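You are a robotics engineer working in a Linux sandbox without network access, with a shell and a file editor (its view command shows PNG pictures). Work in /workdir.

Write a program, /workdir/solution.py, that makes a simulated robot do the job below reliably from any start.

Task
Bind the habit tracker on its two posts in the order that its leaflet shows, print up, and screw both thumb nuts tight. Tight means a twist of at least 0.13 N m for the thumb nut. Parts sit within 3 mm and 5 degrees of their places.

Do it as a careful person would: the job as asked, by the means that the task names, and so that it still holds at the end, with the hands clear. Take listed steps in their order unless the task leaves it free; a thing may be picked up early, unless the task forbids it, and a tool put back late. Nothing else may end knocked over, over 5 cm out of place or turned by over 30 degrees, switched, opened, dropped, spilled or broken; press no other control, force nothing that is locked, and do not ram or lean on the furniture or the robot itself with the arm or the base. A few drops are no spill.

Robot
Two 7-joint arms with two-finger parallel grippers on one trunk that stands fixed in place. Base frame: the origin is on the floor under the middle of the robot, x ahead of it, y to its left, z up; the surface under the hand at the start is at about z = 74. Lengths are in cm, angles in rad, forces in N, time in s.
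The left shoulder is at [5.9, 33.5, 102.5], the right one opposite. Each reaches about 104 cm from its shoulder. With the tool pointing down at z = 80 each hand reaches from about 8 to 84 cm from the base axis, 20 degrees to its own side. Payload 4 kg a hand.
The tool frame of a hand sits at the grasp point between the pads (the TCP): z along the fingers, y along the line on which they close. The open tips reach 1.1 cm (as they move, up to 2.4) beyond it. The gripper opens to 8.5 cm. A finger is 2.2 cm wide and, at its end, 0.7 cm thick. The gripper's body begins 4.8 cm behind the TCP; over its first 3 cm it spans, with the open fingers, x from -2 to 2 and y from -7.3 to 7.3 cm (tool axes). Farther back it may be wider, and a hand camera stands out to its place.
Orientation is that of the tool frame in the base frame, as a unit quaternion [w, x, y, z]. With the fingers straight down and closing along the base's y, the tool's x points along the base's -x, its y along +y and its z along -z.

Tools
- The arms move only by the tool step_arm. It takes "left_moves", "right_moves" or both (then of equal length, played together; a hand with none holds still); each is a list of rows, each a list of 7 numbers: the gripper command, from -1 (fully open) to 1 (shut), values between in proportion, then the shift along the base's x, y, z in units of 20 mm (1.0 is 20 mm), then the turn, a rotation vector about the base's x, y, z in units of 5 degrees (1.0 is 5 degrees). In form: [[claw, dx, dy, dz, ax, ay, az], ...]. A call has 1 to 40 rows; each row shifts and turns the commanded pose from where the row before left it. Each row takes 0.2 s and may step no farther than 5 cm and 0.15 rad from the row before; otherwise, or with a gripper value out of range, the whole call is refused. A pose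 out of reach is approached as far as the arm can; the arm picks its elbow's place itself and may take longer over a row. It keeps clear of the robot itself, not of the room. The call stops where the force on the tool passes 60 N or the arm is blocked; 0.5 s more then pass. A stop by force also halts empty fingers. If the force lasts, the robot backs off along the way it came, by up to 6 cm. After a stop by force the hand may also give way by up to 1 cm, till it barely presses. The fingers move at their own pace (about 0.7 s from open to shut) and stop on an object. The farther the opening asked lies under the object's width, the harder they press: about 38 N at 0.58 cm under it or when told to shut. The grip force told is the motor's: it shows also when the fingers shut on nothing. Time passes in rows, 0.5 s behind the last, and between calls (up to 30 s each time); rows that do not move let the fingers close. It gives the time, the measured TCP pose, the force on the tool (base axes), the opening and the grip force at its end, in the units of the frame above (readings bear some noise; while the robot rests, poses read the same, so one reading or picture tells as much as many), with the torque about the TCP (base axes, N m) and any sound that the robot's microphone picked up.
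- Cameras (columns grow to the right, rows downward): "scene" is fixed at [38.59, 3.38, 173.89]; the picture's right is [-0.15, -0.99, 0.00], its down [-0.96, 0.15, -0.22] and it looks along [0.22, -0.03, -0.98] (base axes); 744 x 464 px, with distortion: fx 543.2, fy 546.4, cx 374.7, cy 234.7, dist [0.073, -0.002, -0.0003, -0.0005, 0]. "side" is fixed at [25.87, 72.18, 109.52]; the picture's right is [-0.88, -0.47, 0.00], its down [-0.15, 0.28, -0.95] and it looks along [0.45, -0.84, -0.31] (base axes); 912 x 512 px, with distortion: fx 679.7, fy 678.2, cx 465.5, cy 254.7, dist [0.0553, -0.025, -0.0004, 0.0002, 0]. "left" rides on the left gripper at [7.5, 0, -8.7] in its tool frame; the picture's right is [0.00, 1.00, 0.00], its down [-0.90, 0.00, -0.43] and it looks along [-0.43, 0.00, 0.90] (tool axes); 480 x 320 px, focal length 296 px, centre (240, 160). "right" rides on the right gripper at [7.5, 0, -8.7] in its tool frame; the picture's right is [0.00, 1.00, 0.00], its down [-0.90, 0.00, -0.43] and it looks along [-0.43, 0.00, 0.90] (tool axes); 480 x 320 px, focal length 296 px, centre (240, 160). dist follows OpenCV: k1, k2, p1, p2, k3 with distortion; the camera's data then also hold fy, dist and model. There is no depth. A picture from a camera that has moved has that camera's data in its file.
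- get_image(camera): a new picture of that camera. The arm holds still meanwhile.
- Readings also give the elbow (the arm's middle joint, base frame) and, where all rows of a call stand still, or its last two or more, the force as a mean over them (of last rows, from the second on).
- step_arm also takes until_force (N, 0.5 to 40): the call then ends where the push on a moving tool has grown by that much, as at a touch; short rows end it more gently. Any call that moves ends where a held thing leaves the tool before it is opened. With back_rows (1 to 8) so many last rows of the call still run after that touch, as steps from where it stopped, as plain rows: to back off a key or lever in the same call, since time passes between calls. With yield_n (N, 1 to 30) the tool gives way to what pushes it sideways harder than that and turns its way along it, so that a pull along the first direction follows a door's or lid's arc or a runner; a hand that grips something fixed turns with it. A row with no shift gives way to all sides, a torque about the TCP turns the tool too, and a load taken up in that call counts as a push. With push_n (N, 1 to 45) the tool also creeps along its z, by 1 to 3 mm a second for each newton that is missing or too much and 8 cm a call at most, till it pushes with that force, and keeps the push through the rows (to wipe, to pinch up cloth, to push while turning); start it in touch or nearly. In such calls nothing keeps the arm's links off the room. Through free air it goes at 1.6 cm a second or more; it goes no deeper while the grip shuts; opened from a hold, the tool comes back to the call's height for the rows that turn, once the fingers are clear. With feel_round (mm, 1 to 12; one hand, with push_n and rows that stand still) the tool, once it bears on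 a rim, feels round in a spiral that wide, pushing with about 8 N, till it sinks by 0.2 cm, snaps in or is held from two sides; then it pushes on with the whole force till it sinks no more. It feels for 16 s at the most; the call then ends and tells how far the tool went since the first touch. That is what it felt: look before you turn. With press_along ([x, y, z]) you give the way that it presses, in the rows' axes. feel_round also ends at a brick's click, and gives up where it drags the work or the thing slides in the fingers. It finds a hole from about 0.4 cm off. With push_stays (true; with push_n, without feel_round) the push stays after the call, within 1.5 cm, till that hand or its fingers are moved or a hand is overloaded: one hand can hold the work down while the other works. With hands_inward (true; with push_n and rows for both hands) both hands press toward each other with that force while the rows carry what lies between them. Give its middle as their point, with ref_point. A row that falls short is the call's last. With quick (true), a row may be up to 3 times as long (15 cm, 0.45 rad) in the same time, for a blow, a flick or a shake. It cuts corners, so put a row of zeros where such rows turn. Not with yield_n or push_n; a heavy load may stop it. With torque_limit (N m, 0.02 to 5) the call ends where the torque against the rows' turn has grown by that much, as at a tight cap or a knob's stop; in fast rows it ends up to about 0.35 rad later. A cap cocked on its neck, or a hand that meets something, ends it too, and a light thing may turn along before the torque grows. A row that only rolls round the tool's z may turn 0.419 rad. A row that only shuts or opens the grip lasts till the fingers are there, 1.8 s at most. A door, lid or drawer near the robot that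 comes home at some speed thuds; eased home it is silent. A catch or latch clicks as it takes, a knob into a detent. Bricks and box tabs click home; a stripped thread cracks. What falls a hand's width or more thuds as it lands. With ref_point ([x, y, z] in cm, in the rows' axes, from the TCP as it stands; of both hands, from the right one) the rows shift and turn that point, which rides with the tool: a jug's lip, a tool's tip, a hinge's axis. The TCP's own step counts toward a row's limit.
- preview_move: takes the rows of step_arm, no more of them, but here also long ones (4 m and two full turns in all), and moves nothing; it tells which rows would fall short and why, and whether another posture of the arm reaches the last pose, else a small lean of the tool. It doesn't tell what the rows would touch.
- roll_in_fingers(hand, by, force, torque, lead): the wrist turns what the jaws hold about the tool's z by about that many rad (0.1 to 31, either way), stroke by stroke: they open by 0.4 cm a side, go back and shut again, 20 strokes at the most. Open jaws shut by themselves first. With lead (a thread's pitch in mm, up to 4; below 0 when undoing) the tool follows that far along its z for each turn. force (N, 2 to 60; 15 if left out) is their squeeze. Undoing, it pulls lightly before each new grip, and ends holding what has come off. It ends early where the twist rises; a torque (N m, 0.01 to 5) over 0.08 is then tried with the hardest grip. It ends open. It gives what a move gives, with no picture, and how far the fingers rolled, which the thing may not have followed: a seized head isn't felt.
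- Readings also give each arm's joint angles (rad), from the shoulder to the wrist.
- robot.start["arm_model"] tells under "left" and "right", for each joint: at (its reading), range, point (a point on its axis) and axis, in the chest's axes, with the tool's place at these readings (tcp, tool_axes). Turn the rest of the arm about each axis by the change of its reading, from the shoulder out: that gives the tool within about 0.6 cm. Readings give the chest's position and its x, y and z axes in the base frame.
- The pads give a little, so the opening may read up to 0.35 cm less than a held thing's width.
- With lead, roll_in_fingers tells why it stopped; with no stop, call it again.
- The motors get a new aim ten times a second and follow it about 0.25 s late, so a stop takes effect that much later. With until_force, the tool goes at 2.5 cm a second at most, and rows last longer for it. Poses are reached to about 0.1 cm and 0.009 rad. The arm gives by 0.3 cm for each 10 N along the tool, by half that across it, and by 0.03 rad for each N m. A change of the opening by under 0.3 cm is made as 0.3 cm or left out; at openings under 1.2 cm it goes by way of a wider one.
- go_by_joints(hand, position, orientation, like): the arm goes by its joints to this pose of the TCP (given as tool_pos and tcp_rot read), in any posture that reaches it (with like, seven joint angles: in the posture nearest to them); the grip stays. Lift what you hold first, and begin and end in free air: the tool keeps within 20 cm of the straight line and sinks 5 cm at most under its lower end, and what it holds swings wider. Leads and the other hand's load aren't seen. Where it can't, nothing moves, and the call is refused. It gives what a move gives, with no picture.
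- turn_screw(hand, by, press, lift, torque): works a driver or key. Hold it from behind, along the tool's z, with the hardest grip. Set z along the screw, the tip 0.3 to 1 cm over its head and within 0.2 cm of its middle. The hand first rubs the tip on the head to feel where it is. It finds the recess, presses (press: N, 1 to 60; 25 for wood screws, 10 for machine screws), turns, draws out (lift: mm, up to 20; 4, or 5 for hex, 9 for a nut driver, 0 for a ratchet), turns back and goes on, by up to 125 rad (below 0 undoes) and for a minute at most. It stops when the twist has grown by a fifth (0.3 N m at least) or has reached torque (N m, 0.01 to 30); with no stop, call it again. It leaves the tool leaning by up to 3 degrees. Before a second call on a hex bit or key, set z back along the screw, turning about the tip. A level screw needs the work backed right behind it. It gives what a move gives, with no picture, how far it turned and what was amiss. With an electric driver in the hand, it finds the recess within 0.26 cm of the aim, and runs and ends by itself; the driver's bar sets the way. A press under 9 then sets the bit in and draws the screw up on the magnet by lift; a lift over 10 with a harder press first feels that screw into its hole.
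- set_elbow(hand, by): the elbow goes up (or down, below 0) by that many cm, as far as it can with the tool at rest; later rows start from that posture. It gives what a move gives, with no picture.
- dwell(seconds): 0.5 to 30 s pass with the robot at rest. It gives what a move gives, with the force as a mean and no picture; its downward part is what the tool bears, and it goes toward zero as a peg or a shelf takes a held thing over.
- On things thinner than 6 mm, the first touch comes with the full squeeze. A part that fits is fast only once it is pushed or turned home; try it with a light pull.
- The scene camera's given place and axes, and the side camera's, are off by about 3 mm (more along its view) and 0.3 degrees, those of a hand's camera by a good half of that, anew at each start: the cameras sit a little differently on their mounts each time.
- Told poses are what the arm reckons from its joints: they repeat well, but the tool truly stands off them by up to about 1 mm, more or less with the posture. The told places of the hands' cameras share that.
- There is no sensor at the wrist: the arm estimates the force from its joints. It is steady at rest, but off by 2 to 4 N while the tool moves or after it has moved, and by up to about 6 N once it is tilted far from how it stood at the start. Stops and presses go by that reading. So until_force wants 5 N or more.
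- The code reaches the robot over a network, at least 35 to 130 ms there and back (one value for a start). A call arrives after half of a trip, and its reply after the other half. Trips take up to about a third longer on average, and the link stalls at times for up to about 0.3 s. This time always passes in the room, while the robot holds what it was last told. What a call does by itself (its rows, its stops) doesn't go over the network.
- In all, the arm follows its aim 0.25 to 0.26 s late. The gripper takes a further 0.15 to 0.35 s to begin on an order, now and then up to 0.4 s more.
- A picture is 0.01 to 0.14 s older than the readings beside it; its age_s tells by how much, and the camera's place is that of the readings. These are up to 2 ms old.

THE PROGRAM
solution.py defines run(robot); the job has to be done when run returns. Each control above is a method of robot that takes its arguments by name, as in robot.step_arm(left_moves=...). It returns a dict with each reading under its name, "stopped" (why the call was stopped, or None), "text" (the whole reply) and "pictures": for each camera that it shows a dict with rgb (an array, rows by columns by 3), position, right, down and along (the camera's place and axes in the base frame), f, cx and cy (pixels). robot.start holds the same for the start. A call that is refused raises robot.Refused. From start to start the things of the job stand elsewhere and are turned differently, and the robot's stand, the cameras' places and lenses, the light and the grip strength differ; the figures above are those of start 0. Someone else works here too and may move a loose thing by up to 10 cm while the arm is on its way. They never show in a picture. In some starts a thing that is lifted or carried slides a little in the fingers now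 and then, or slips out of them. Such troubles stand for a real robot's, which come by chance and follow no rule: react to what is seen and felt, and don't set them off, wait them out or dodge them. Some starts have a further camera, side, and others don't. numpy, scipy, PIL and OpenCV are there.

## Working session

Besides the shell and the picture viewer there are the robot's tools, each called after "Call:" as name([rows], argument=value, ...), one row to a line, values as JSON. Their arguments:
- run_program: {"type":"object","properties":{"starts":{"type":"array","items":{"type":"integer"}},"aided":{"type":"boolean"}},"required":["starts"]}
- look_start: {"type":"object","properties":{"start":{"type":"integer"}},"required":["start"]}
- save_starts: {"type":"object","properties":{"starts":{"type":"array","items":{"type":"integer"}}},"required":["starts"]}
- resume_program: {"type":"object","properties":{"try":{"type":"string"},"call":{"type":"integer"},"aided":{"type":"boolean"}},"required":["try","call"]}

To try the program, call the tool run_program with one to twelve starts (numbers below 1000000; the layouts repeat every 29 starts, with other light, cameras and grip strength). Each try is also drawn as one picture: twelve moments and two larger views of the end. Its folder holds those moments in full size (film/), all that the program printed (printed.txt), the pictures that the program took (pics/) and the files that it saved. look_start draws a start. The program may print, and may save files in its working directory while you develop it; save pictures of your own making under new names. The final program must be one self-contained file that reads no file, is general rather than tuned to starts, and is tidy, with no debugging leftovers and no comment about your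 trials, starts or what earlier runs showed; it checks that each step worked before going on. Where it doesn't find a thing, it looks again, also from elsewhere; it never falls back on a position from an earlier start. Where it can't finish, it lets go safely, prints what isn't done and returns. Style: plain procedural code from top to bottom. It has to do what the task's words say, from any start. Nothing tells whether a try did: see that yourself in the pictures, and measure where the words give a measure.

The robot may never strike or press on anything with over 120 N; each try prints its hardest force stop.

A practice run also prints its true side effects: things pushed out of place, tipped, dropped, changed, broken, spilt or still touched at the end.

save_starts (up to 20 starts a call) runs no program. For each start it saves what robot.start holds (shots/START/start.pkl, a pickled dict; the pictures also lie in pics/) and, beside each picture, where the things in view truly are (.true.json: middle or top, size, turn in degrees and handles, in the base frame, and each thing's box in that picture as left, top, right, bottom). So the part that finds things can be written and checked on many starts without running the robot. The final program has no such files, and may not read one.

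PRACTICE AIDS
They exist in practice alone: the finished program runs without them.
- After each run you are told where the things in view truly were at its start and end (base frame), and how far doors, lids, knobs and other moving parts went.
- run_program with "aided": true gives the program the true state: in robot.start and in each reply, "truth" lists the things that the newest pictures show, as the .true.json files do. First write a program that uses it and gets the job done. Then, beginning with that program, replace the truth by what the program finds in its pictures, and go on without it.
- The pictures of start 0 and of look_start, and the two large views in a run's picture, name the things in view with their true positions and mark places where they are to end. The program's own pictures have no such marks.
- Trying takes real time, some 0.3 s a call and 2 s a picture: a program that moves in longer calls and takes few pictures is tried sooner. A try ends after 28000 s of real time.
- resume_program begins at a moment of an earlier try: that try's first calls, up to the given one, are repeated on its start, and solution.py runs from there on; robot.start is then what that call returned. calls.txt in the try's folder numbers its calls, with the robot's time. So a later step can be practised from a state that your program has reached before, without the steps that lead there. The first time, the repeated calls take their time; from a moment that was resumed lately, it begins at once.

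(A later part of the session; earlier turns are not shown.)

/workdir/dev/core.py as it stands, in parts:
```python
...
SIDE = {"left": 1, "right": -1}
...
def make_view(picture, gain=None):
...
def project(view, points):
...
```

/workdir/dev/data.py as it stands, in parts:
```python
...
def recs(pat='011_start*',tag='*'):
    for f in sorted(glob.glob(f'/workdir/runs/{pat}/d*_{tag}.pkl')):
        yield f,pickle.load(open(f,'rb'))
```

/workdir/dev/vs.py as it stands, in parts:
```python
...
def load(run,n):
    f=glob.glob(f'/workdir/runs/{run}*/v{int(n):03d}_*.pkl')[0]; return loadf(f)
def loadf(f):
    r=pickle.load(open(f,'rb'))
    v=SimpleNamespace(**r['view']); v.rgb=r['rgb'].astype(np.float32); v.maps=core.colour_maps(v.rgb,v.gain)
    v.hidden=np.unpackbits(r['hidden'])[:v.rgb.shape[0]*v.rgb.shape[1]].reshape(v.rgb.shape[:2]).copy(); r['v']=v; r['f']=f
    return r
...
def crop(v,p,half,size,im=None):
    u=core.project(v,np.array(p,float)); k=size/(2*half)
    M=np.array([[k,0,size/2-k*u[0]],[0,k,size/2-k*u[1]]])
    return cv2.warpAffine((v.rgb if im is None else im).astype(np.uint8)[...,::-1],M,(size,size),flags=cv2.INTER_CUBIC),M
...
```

```bash
cd /workdir/dev; tail -22 ../runs/016_start25/log.txt | cut -c1-200; echo; for s in 1 4 13 16 25; do echo == $s; grep -B4 "pick_sheet -> False" ../runs/016_start$s/log.txt | grep -v "look\|^--\|6.70\|pick_sheet ->" | cut -c1-170; done
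```

```text
1234.7 c641    measure_upright_nut [73.38, -27.49, 72.64] 1.60 -> [(73.95 -26.71 72.64 h0.0 t0.0) 0.19]
1234.7 c641    measure_lying_nut [73.38, -27.49, 72.64] 1.60 -> [(71.68 -27.79 71.71 h-100.6 t71.7) 0.75]
1234.7 c641    meeting_point [[73.38, -27.49, 72.64] [71.68, -27.79, 71.71]] -> [[72.47, -26.25, 76.36] 0.01]
1234.7 c641    inspect_nut -> [_ (72.47 -26.25 76.36 h-100.6 t71.7)]
1234.7 c641 >> stand_up _ (72.47 -26.25 76.36 h-100.6 t71.7) [(68.09 -24.80 79.23 h89.9 t30.0) (73.55 -26.13 79.84 h-90.1 t15.0) (63.94 -24.96 78.78 h89.5 t30.0) (72.29 -25.32 79.01 h90.1 t15.0) (63.6
1239.2 c643    look 188 right (60.14 -17.02 87.27 h90.1 t0.0) []
1239.2 c643 >> pick_nut right (72.47 -26.25 76.36 h-100.6 t71.7) (72.48 -27.39 78.33 h90.2 t30.0)
1241.3 c644 elbow [42.3, -46.01, 119.39]
1242.7 c645    grip right 2.80 -> 2.84
1242.7 c646    look 189 right (72.48 -27.46 84.48 h90.1 t29.8) []
1242.7 c646    measure_upright_nut [72.47, -26.25, 76.36] 0.80 -> [(73.01 -26.31 76.36 h0.0 t0.0) 0.14]
1242.7 c646    measure_lying_nut [72.47, -26.25, 76.36] 0.80 -> [(72.47 -26.25 76.36 h0.0 t0.0) 0.00]
1242.7 c646    pick_nut -> False
1243.6 c647    grip right 2.80 -> 2.84
1244.4 c648 elbow [42.0, -45.8, 120.21]
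1246.0 c649    grip right 8.50 -> 8.52
1246.0 c649    stand_up -> None
1247.3 c650 !! move right to (34.00 -21.00 95.00 h90.0 t0.0) at (66.54 -26.44 87.08 h89.4 t25.2) row 4 (right hand): the arm was blocked (upper arm on something outside) [0.4, -0.5, -0.6] gap 8.52 elb
1247.3 c650 elbow [38.0, -45.7, 126.69]
1248.3 c651 !! move right to (34.00 -21.00 95.00 h90.0 t0.0) at (65.46 -25.98 86.01 h88.9 t25.1) row 2 (right hand): the arm was blocked (upper arm on something outside) [0.0, -0.5, -0.4] gap 8.52 elb
1248.3 c651 elbow [38.1, -45.59, 126.58]
1248.3 c651 end

== 1
  88.8 c61    measure_sheet blue tab card (59.09 -23.44 75.77 h-0.1 t0.9) -> [(59.07 -23.45 75.74 h-0.2 t0.4) 0.98]
  96.3 c65    grip right 5.00 -> 5.02
 233.6 c157    measure_sheet yellow tab card (50.23 -23.45 75.82 h-0.1 t0.8) -> [(50.28 -23.38 75.77 h-0.2 t0.2) 0.94]
 240.5 c161    grip right 5.00 -> 4.92
 311.8 c211    measure_sheet green tab card (67.95 -23.42 75.74 h-0.2 t0.6) -> [(67.84 -23.43 75.73 h-0.2 t0.3) 0.99]
 319.1 c215    grip right 5.00 -> 4.88
== 4
  92.0 c61    measure_sheet blue tab card (54.16 -23.47 75.82 h0.1 t0.6) -> [(54.14 -23.48 75.78 h0.1 t1.2) 0.92]
  99.4 c65    grip right 5.00 -> 4.80
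 109.1 c73    measure_sheet blue tab card (54.25 -23.45 75.84 h0.1 t0.8) -> [(54.24 -23.48 75.77 h0.1 t0.5) 0.92]
 115.4 c76 !! move right to (54.24 -19.88 76.94 h90.1 t0.0) at (54.24 -19.93 77.25 h90.0 t0.1) row 10 (right hand): TOUCH [-0.9, -0.3, 4.6] gap 6.72 elbow [35.01, -26.4, 
 117.7 c78    grip right 5.00 -> 5.05
 127.1 c86    measure_sheet blue tab card (54.36 -23.47 75.80 h-0.0 t0.8) -> [(54.35 -23.50 75.78 h-0.0 t0.8) 0.94]
 133.3 c89 !! move right to (54.35 -21.10 76.95 h90.0 t0.0) at (54.35 -21.14 77.28 h90.0 t0.5) row 10 (right hand): TOUCH [-1.5, 1.2, 2.7] gap 6.72 elbow [34.98, -26.9, 1
 135.4 c91    grip right 5.00 -> 5.05
 210.6 c141    measure_sheet orange tab card (71.76 -23.46 75.85 h0.1 t0.9) -> [(71.74 -23.48 75.78 h0.1 t0.8) 0.91]
 218.6 c145    grip right 5.00 -> 4.08
 290.9 c195    measure_sheet yellow tab card (45.36 -23.47 75.90 h0.1 t0.6) -> [(45.35 -23.44 75.80 h0.1 t0.2) 0.92]
 298.3 c199    grip right 5.00 -> 5.12
 370.5 c249    measure_sheet green tab card (62.93 -23.47 75.82 h0.1 t0.6) -> [(62.94 -23.46 75.78 h0.1 t0.3) 0.98]
 378.2 c253    grip right 5.00 -> 5.05
== 13
  89.3 c61    measure_sheet blue tab card (59.10 -23.43 75.84 h0.0 t1.1) -> [(59.09 -23.39 75.78 h0.1 t0.2) 0.87]
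  96.4 c64 !! move right to (59.08 -20.99 76.95 h90.1 t0.0) at (59.12 -21.03 77.26 h89.8 t0.4) row 10 (right hand): TOUCH [-0.6, 0.1, 1.8] gap 6.72 elbow [36.29, -22.99, 
  98.6 c66    grip right 5.00 -> 4.81
 107.2 c74    measure_sheet blue tab card (59.11 -23.43 75.89 h-0.2 t0.8) -> [(59.12 -23.39 75.79 h-0.2 t0.9) 0.92]
 114.6 c78    grip right 5.00 -> 4.81
 268.2 c170    measure_sheet yellow tab card (50.27 -23.41 75.89 h0.0 t0.4) -> [(50.31 -23.37 75.81 h0.0 t0.2) 0.89]
 275.6 c174    grip right 5.00 -> 4.89
 355.0 c224    measure_sheet green tab card (67.87 -23.43 75.83 h-0.0 t1.5) -> [(67.88 -23.39 75.75 h0.0 t0.6) 0.91]
 363.4 c228    grip right 5.00 -> 5.00
== 16
  91.2 c61    measure_sheet blue tab card (58.89 -28.53 75.80 h0.0 t0.8) -> [(58.91 -28.50 75.81 h-0.0 t0.5) 0.99]
  98.0 c65    grip right 5.00 -> 4.83
 107.4 c73    measure_sheet blue tab card (58.92 -28.52 75.83 h0.2 t0.4) -> [(58.93 -28.53 75.82 h0.3 t0.7) 1.00]
 113.4 c76 !! move right to (58.91 -24.93 76.99 h90.3 t0.0) at (58.92 -25.01 77.28 h90.2 t0.2) row 10 (right hand): TOUCH [0.3, -0.9, 3.1] gap 6.72 elbow [36.89, -27.6, 1
 115.9 c78    grip right 5.00 -> 5.04
 189.8 c128    measure_sheet orange tab card (76.49 -28.50 75.82 h0.0 t0.8) -> [(76.50 -28.49 75.80 h-0.0 t0.3) 0.99]
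 197.4 c132    grip right 5.00 -> 5.00
 269.9 c182    measure_sheet yellow tab card (50.07 -28.53 75.80 h-0.0 t0.9) -> [(50.10 -28.46 75.82 h-0.0 t0.4) 0.99]
 277.3 c186    grip right 5.00 -> 4.77
 348.0 c236    measure_sheet green tab card (67.71 -28.52 75.81 h0.0 t0.2) -> [(67.71 -28.52 75.79 h-0.0 t0.3) 1.00]
 355.4 c240    grip right 5.00 -> 5.04
== 25
  92.2 c61    measure_sheet blue tab card (59.13 -23.43 75.75 h0.1 t0.6) -> [(59.06 -23.36 75.77 h0.1 t0.2) 0.99]
  99.4 c65    grip right 5.00 -> 4.80
 109.0 c73    measure_sheet blue tab card (59.15 -23.36 75.76 h0.2 t0.7) -> [(59.17 -23.34 75.78 h0.2 t0.3) 0.99]
 115.0 c76 !! move right to (59.16 -20.94 76.95 h90.2 t0.0) at (59.23 -20.94 77.27 h90.1 t0.3) row 10 (right hand): TOUCH [-2.3, 0.6, 1.6] gap 6.72 elbow [36.99, -26.21, 
 117.5 c78    grip right 5.00 -> 5.04
 257.1 c170    measure_sheet yellow tab card (50.28 -23.37 75.80 h0.1 t0.3) -> [(50.30 -23.35 75.76 h0.1 t0.1) 0.98]
 264.5 c174    grip right 5.00 -> 4.84
 335.6 c224    measure_sheet green tab card (67.88 -23.39 75.76 h0.1 t0.3) -> [(67.91 -23.38 75.78 h0.1 t0.2) 1.00]
 344.4 c228    grip right 5.00 -> 5.04
```

View /workdir/runs/016_start25/film.png

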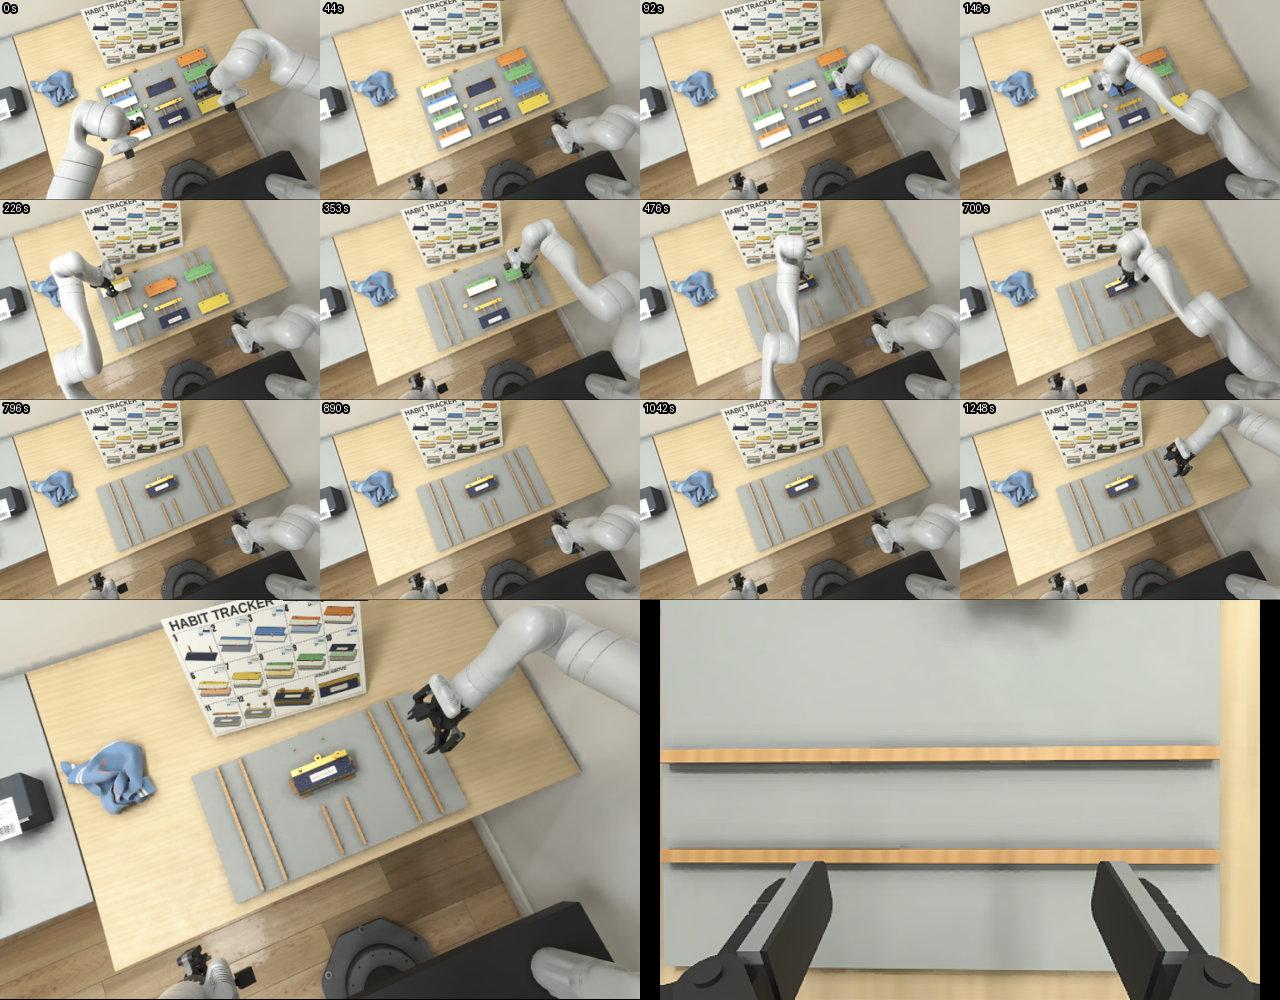

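```bash
cd /workdir/dev; python - <<'E'
from vs import *; from core import *; import data
ims=[]
for f,r in data.recs('011_start25'):
    for x in r['truth'] or []:
        if 'nut' in x['name'] and x['tilt']>45 and r['cam'] in SIDE:
            v=make_view(r['pic']); c=np.array(x['centre']); u=project(v,c); d=np.linalg.norm(c-v.position)
            if d<32 and 15<u[0]<465 and 15<u[1]<305: ims.append(crop(v,c,2.5*296/d,160)[0])
print(len(ims)); ims=ims[-5:]
fs=sorted(glob.glob('/workdir/runs/016_start25/v*_scene.pkl')); r=loadf(fs[-1]); ims.append(crop(r['v'],[81.6,6.7,74.9],25,160)[0])
for s,c in ((13,[92.3,-27.9,74.6]),(16,[85.7,-36.6,74.6]),(4,[81,-26.8,74.6])):
    r=loadf(sorted(glob.glob(f'/workdir/runs/016_start{s}/v*_scene.pkl'))[-1]); ims.append(crop(r['v'],c,25,160)[0])
row=np.hstack(ims); side=cv2.imread('/workdir/start0/pics/000_side.png')
W=max(row.shape[1],912); pad=lambda a:np.pad(a,((0,0),(0,W-a.shape[1]),(0,0)))
cv2.imwrite('m.png',np.vstack([pad(row),pad(side)]))
E
for s in 1 2 4 13 16; do grep " elbow \[" ../runs/016_start$s/log.txt | grep -v move | sed 's/.*\[//;s/\]//' | sort -t, -k2 -n | head -3 | tr '\n' '|'; echo; done
```

```text
9
43.69, -39.91, 119.89|40.69, -37.11, 125.99|46.19, -34.22, 114.98|
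31.39, -36.22, 135.89|29.1, -36.21, 137.5|34.89, -36.21, 132.9|
11.7, -33.6, 144.19|43.6, -33.2, 121.39|
43.49, -37.81, 120.89|43.19, -37.59, 121.49|42.2, -33.79, 123.89|
43.31, -46.6, 116.4|43.09, -46.51, 117.1|40.4, -44.71, 123.69|
```

View /workdir/dev/m.png

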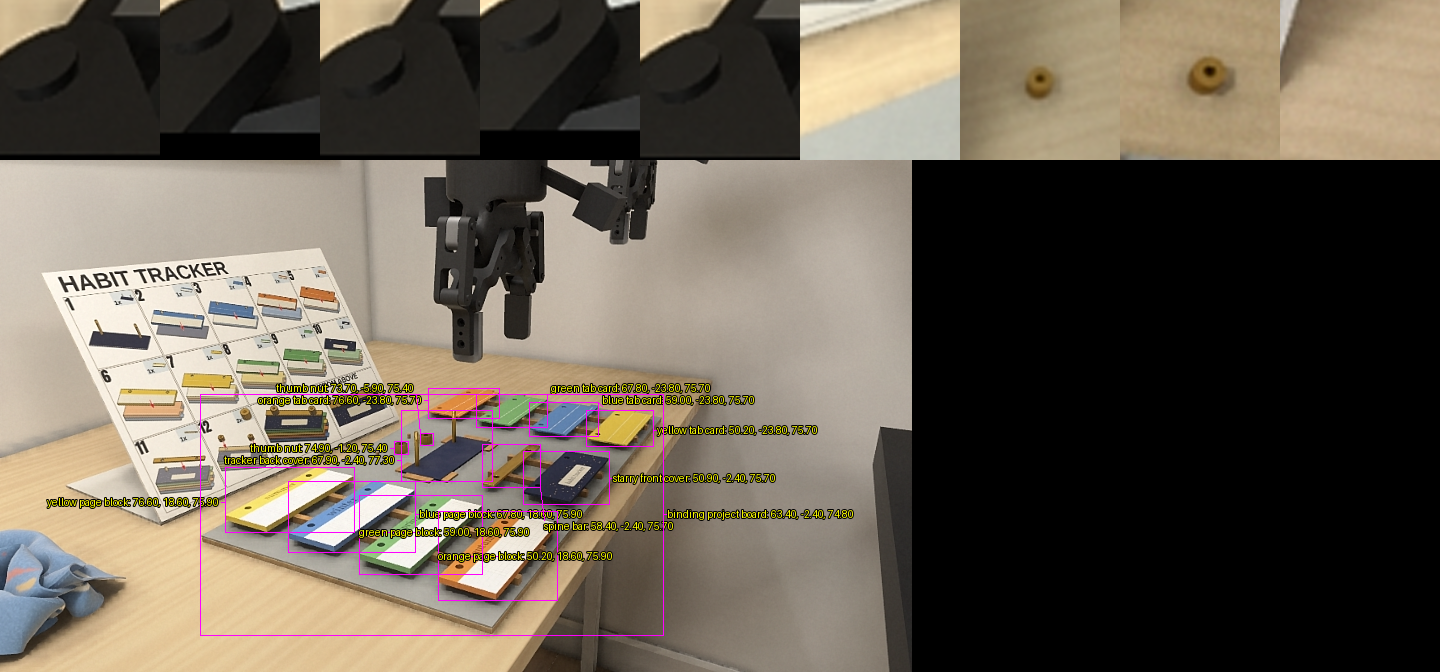

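```bash
cd /workdir/dev; sed -n '/>> fasten_nut 0/,/>> fasten_nut 1/p' ../runs/016_start25/log.txt | grep -v "grip \|elbow \[.*\]$\|meeting" | cut -c1-190 | head -70; grep "look.*scene" ../runs/016_start25/log.txt | head -4 | cut -c1-150
```

```text
 423.2 c291 >> fasten_nut 0
 427.0 c293    look 69 scene  [([61.9, 8.5, 75.4], 0), ([81.6, 6.7, 74.9], 90)]
 427.0 c293 >> inspect_nut [81.6, 47.48, 75.22]
 431.4 c295    look 70 left (78.48 52.53 83.67 h-22.1 t14.7) [([61.9, 8.5, 75.4], 0), ([81.6, 6.7, 74.9], 90)]
 431.4 c295    measure_upright_nut [81.6, 47.48, 75.22] 3.00 -> [(79.89 44.45 75.22 h0.0 t0.0) 0.18]
 431.4 c295    measure_lying_nut [81.6, 47.48, 75.22] 3.00 -> [(80.38 44.03 75.23 h-67.1 t64.4) 0.62]
 431.4 c295    inspect_nut -> [None None]
 431.4 c295 >> inspect_nut [80.8, 41.28, 75.22]
 434.9 c297    look 71 left (77.77 46.43 83.85 h-22.5 t15.0) [([61.9, 8.5, 75.4], 0), ([81.6, 6.7, 74.9], 90)]
 434.9 c297    measure_upright_nut [80.8, 41.28, 75.22] 3.00 -> [(79.15 40.27 75.22 h0.0 t0.0) 0.10]
 434.9 c297    measure_lying_nut [80.8, 41.28, 75.22] 3.00 -> [(80.80 41.28 75.22 h0.0 t0.0) 0.00]
 434.9 c297    inspect_nut -> [None None]
 434.9 c297 >> inspect_nut [81.2, 7.28, 75.22]
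 441.6 c300    look 72 left (81.86 14.67 82.33 h-67.3 t30.1) [([61.9, 8.5, 75.4], 0), ([81.6, 6.7, 74.9], 90)]
 441.6 c300    measure_upright_nut [81.2, 7.28, 75.22] 3.00 -> [(81.31 7.15 75.22 h0.0 t0.0) 0.43]
 441.6 c300    measure_lying_nut [81.2, 7.28, 75.22] 3.00 -> [(81.67 6.71 75.42 h10.2 t86.9) 1.00]
 444.5 c302    look 73 left (75.44 12.06 82.14 h-67.3 t30.1) [([61.9, 8.5, 75.4], 0), ([81.6, 6.7, 74.9], 90)]
 444.5 c302    measure_upright_nut [81.67, 6.71, 75.42] 1.60 -> [(81.28 6.95 75.42 h0.0 t0.0) 0.42]
 444.5 c302    measure_lying_nut [81.67, 6.71, 75.42] 1.60 -> [(81.55 6.60 75.25 h-178.2 t89.5) 1.00]
 444.5 c302    inspect_nut -> [_ (81.64 6.54 74.93 h-178.2 t89.5)]
 444.5 c302 >> stand_up _ (81.64 6.54 74.93 h-178.2 t89.5) []
 453.0 c306    look 74 right (60.04 -16.93 87.17 h89.7 t0.7) [([61.9, 8.5, 75.4], 0), ([81.6, 6.7, 74.9], 90)]
 453.0 c306 >> pick_nut left (81.64 6.54 74.93 h-178.2 t89.5) (80.50 6.57 76.90 h-1.3 t30.0)
 463.5 c311    look 75 left (80.55 6.63 83.21 h-1.7 t29.8) [([61.9, 8.5, 75.4], 0), ([81.6, 6.7, 74.9], 90)]
 463.5 c311    measure_upright_nut [81.64, 6.54, 74.93] 0.80 -> [(81.31 7.15 74.93 h0.0 t0.0) 0.42]
 463.5 c311    measure_lying_nut [81.64, 6.54, 74.93] 0.80 -> [(81.65 6.56 75.38 h2.6 t89.1) 1.00]
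 471.8 c315    pick_nut -> True
 484.4 c322    stand_up -> None
 484.4 c322 >> inspect_nut [60.12, -15.39, 75.73]
 491.6 c325    look 76 right (56.61 -17.77 85.17 h90.1 t0.0) []
 491.6 c325    measure_upright_nut [60.12, -15.39, 75.73] 3.00 -> [(58.41 -18.41 75.73 h0.0 t0.0) 0.00]
 491.6 c325    measure_lying_nut [60.12, -15.39, 75.73] 3.00 -> [(60.12 -15.39 75.73 h0.0 t0.0) 0.00]
 491.6 c325    inspect_nut -> [None None]
 495.9 c327    look 77 scene  []
 495.9 c327 >> inspect_nut [81.8, 47.48, 75.22]
 500.1 c329    look 78 left (78.62 52.55 83.85 h-22.2 t14.5) []
 500.1 c329    measure_upright_nut [81.8, 47.48, 75.22] 3.00 -> [(79.89 44.44 75.22 h0.0 t0.0) 0.18]
 500.1 c329    measure_lying_nut [81.8, 47.48, 75.22] 3.00 -> [(80.37 43.98 75.06 h-74.9 t65.4) 0.67]
 500.1 c329    inspect_nut -> [None None]
 500.1 c329 >> inspect_nut [80.8, 41.28, 75.22]
 503.0 c331    look 79 left (77.78 46.29 83.79 h-22.7 t15.1) []
 503.0 c331    measure_upright_nut [80.8, 41.28, 75.22] 3.00 -> [(79.17 40.17 75.22 h0.0 t0.0) 0.09]
 503.0 c331    measure_lying_nut [80.8, 41.28, 75.22] 3.00 -> [(80.80 41.28 75.22 h0.0 t0.0) 0.00]
 503.0 c331    inspect_nut -> [None None]
 503.0 c331 >> inspect_nut [61.6, 8.88, 75.22]
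 507.7 c333    look 80 left (64.99 11.24 84.63 h-89.8 t0.0) []
 507.7 c333    measure_upright_nut [61.6, 8.88, 75.22] 3.00 -> [(61.73 8.29 75.22 h0.0 t0.0) 0.90]
 509.3 c335    look 81 left (57.99 11.20 84.75 h-89.7 t0.0) []
 509.3 c335    measure_upright_nut [61.73, 8.29, 75.22] 1.60 -> [(61.86 8.41 75.22 h0.0 t0.0) 0.90]
 509.3 c335    inspect_nut -> [_ (61.79 8.26 75.55 h0.0 t0.0)]
 509.3 c335    plan_nut 0 _ -> [left (61.46 8.46 77.91 h-30.0 t15.0) (-0.38 0.00 2.35 h-0.0 t15.0)]
 509.3 c335 >> pick_nut left (61.79 8.26 75.55 h0.0 t0.0) (61.46 8.46 77.91 h-30.0 t15.0)
 513.7 c338    look 82 left (61.54 8.57 84.09 h-30.3 t14.9) []
 513.7 c338    measure_upright_nut [61.79, 8.26, 75.55] 0.80 -> [(61.88 8.31 75.55 h0.0 t0.0) 0.90]
 521.5 c342    pick_nut -> True
 521.5 c342 >> seat_nut left 0 (-0.38 0.00 2.35 h-0.0 t15.0)
 524.5 c345    look 83 left (67.00 -7.63 84.77 h0.2 t14.9) []
 524.5 c345    measure_post [69.83, -7.61, 80.13] -> [[69.88, -7.52, 80.13] 0.93]
 531.1 c349    look 84 left (69.44 -4.66 81.89 h0.0 t14.9) []
 531.1 c349    measure_upright_nut [69.82, -4.65, 79.63] 0.70 -> [(69.85 -4.67 79.63 h0.0 t0.0) 0.62]
 531.1 c349    measure_nut_hold left (-0.38 0.00 2.35 h-0.0 t15.0) -> (-0.40 0.01 2.26 h0.0 t14.9)
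 534.9 c352    look 85 left (69.46 -7.42 83.73 h0.1 t15.0) []
 540.5 c354    lower_nut left (69.47 -7.51 82.99 h0.0 t14.9) -> 0.43
 540.5 c354    seat_nut -> [69.88, -7.52, 80.13]
 544.0 c357 >> tighten 0 [69.88, -7.52, 80.13]
 553.9 c360    look 86 right (69.89 -7.58 84.63 h-90.1 t0.5) []
 553.9 c360    measure_upright_nut [69.88, -7.52, 80.09] 0.90 -> [(69.93 -7.51 80.09 h0.0 t0.0) 0.88]
 559.2 c362    look 87 right (69.92 -7.56 84.62 h90.1 t0.4) []
 559.2 c362    measure_upright_nut [69.88, -7.52, 80.09] 0.90 -> [(69.98 -7.32 80.09 h0.0 t0.0) 0.83]
 559.2 c362    nut_on_post right [69.88, -7.52, 80.09] -> [69.95, -7.41, 79.93]
   9.4 c5    look 1 scene  
 427.0 c293    look 69 scene  [([61.9, 8.5, 75.4], 0), ([81.6, 6.7, 74.9], 90)]
 495.9 c327    look 77 scene  []
 750.0 c377    look 90 scene  []
```

```bash
cd /workdir/dev; sed -n '/c311    look 75/,/c325    look 76/p' ../runs/016_start25/log.txt | cut -c1-250; sed -n 311,325p ../runs/016_start25/calls.txt | tr '\n' ';'; python - <<'E'
from vs import *
for n in (75,76,77): 
    r=load('016_start25',n); print(n, None if r['truth'] is None else len(r['truth']))
E
python vs.py 016_start25 3 1.0 72 75 76 69 77 90 && echo ok
```

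```text
 463.5 c311    look 75 left (80.55 6.63 83.21 h-1.7 t29.8) [([61.9, 8.5, 75.4], 0), ([81.6, 6.7, 74.9], 90)]
 463.5 c311    measure_upright_nut [81.64, 6.54, 74.93] 0.80 -> [(81.31 7.15 74.93 h0.0 t0.0) 0.42]
 463.5 c311    measure_lying_nut [81.64, 6.54, 74.93] 0.80 -> [(81.65 6.56 75.38 h2.6 t89.1) 1.00]
 470.9 c314    grip left 0.00 -> 1.84
 471.8 c315    pick_nut -> True
 476.4 c317 !! move left to (58.90 -16.09 84.74 h-150.0 t35.0) at (71.92 -2.21 84.18 h-59.1 t4.9)  [0.0, -1.4, 0.3] gap 1.84 elbow [43.0, 14.5, 110.41]
 479.6 c318 !! move left to (71.92 -2.21 74.12 h-59.1 t4.9) at (71.95 -2.24 81.43 h-59.1 t5.3) row 13 (left hand): TOUCH [-0.8, -0.9, 2.3] gap 1.84 elbow [42.0, 13.68, 112.61]
 481.6 c320    grip left 2.80 -> 2.84
 484.4 c322    grip left 8.50 -> 8.52
 484.4 c322    stand_up -> None
 484.4 c322 >> inspect_nut [60.12, -15.39, 75.73]
 491.6 c325    look 76 right (56.61 -17.77 85.17 h90.1 t0.0) []
311 463.6 s get_image;312 467.1 s step_arm;313 469.7 s step_arm;314 470.9 s step_arm;315 471.8 s step_arm;316 473.4 s step_arm;317 476.4 s step_arm;318 479.6 s step_arm;319 480.4 s step_arm;320 481.6 s step_arm;321 482.8 s step_arm;322 484.4 s step_arm;323 489.2 s step_arm;324 491.6 s step_arm;325 491.7 s get_image;75 16
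76 0
77 0
ok
```

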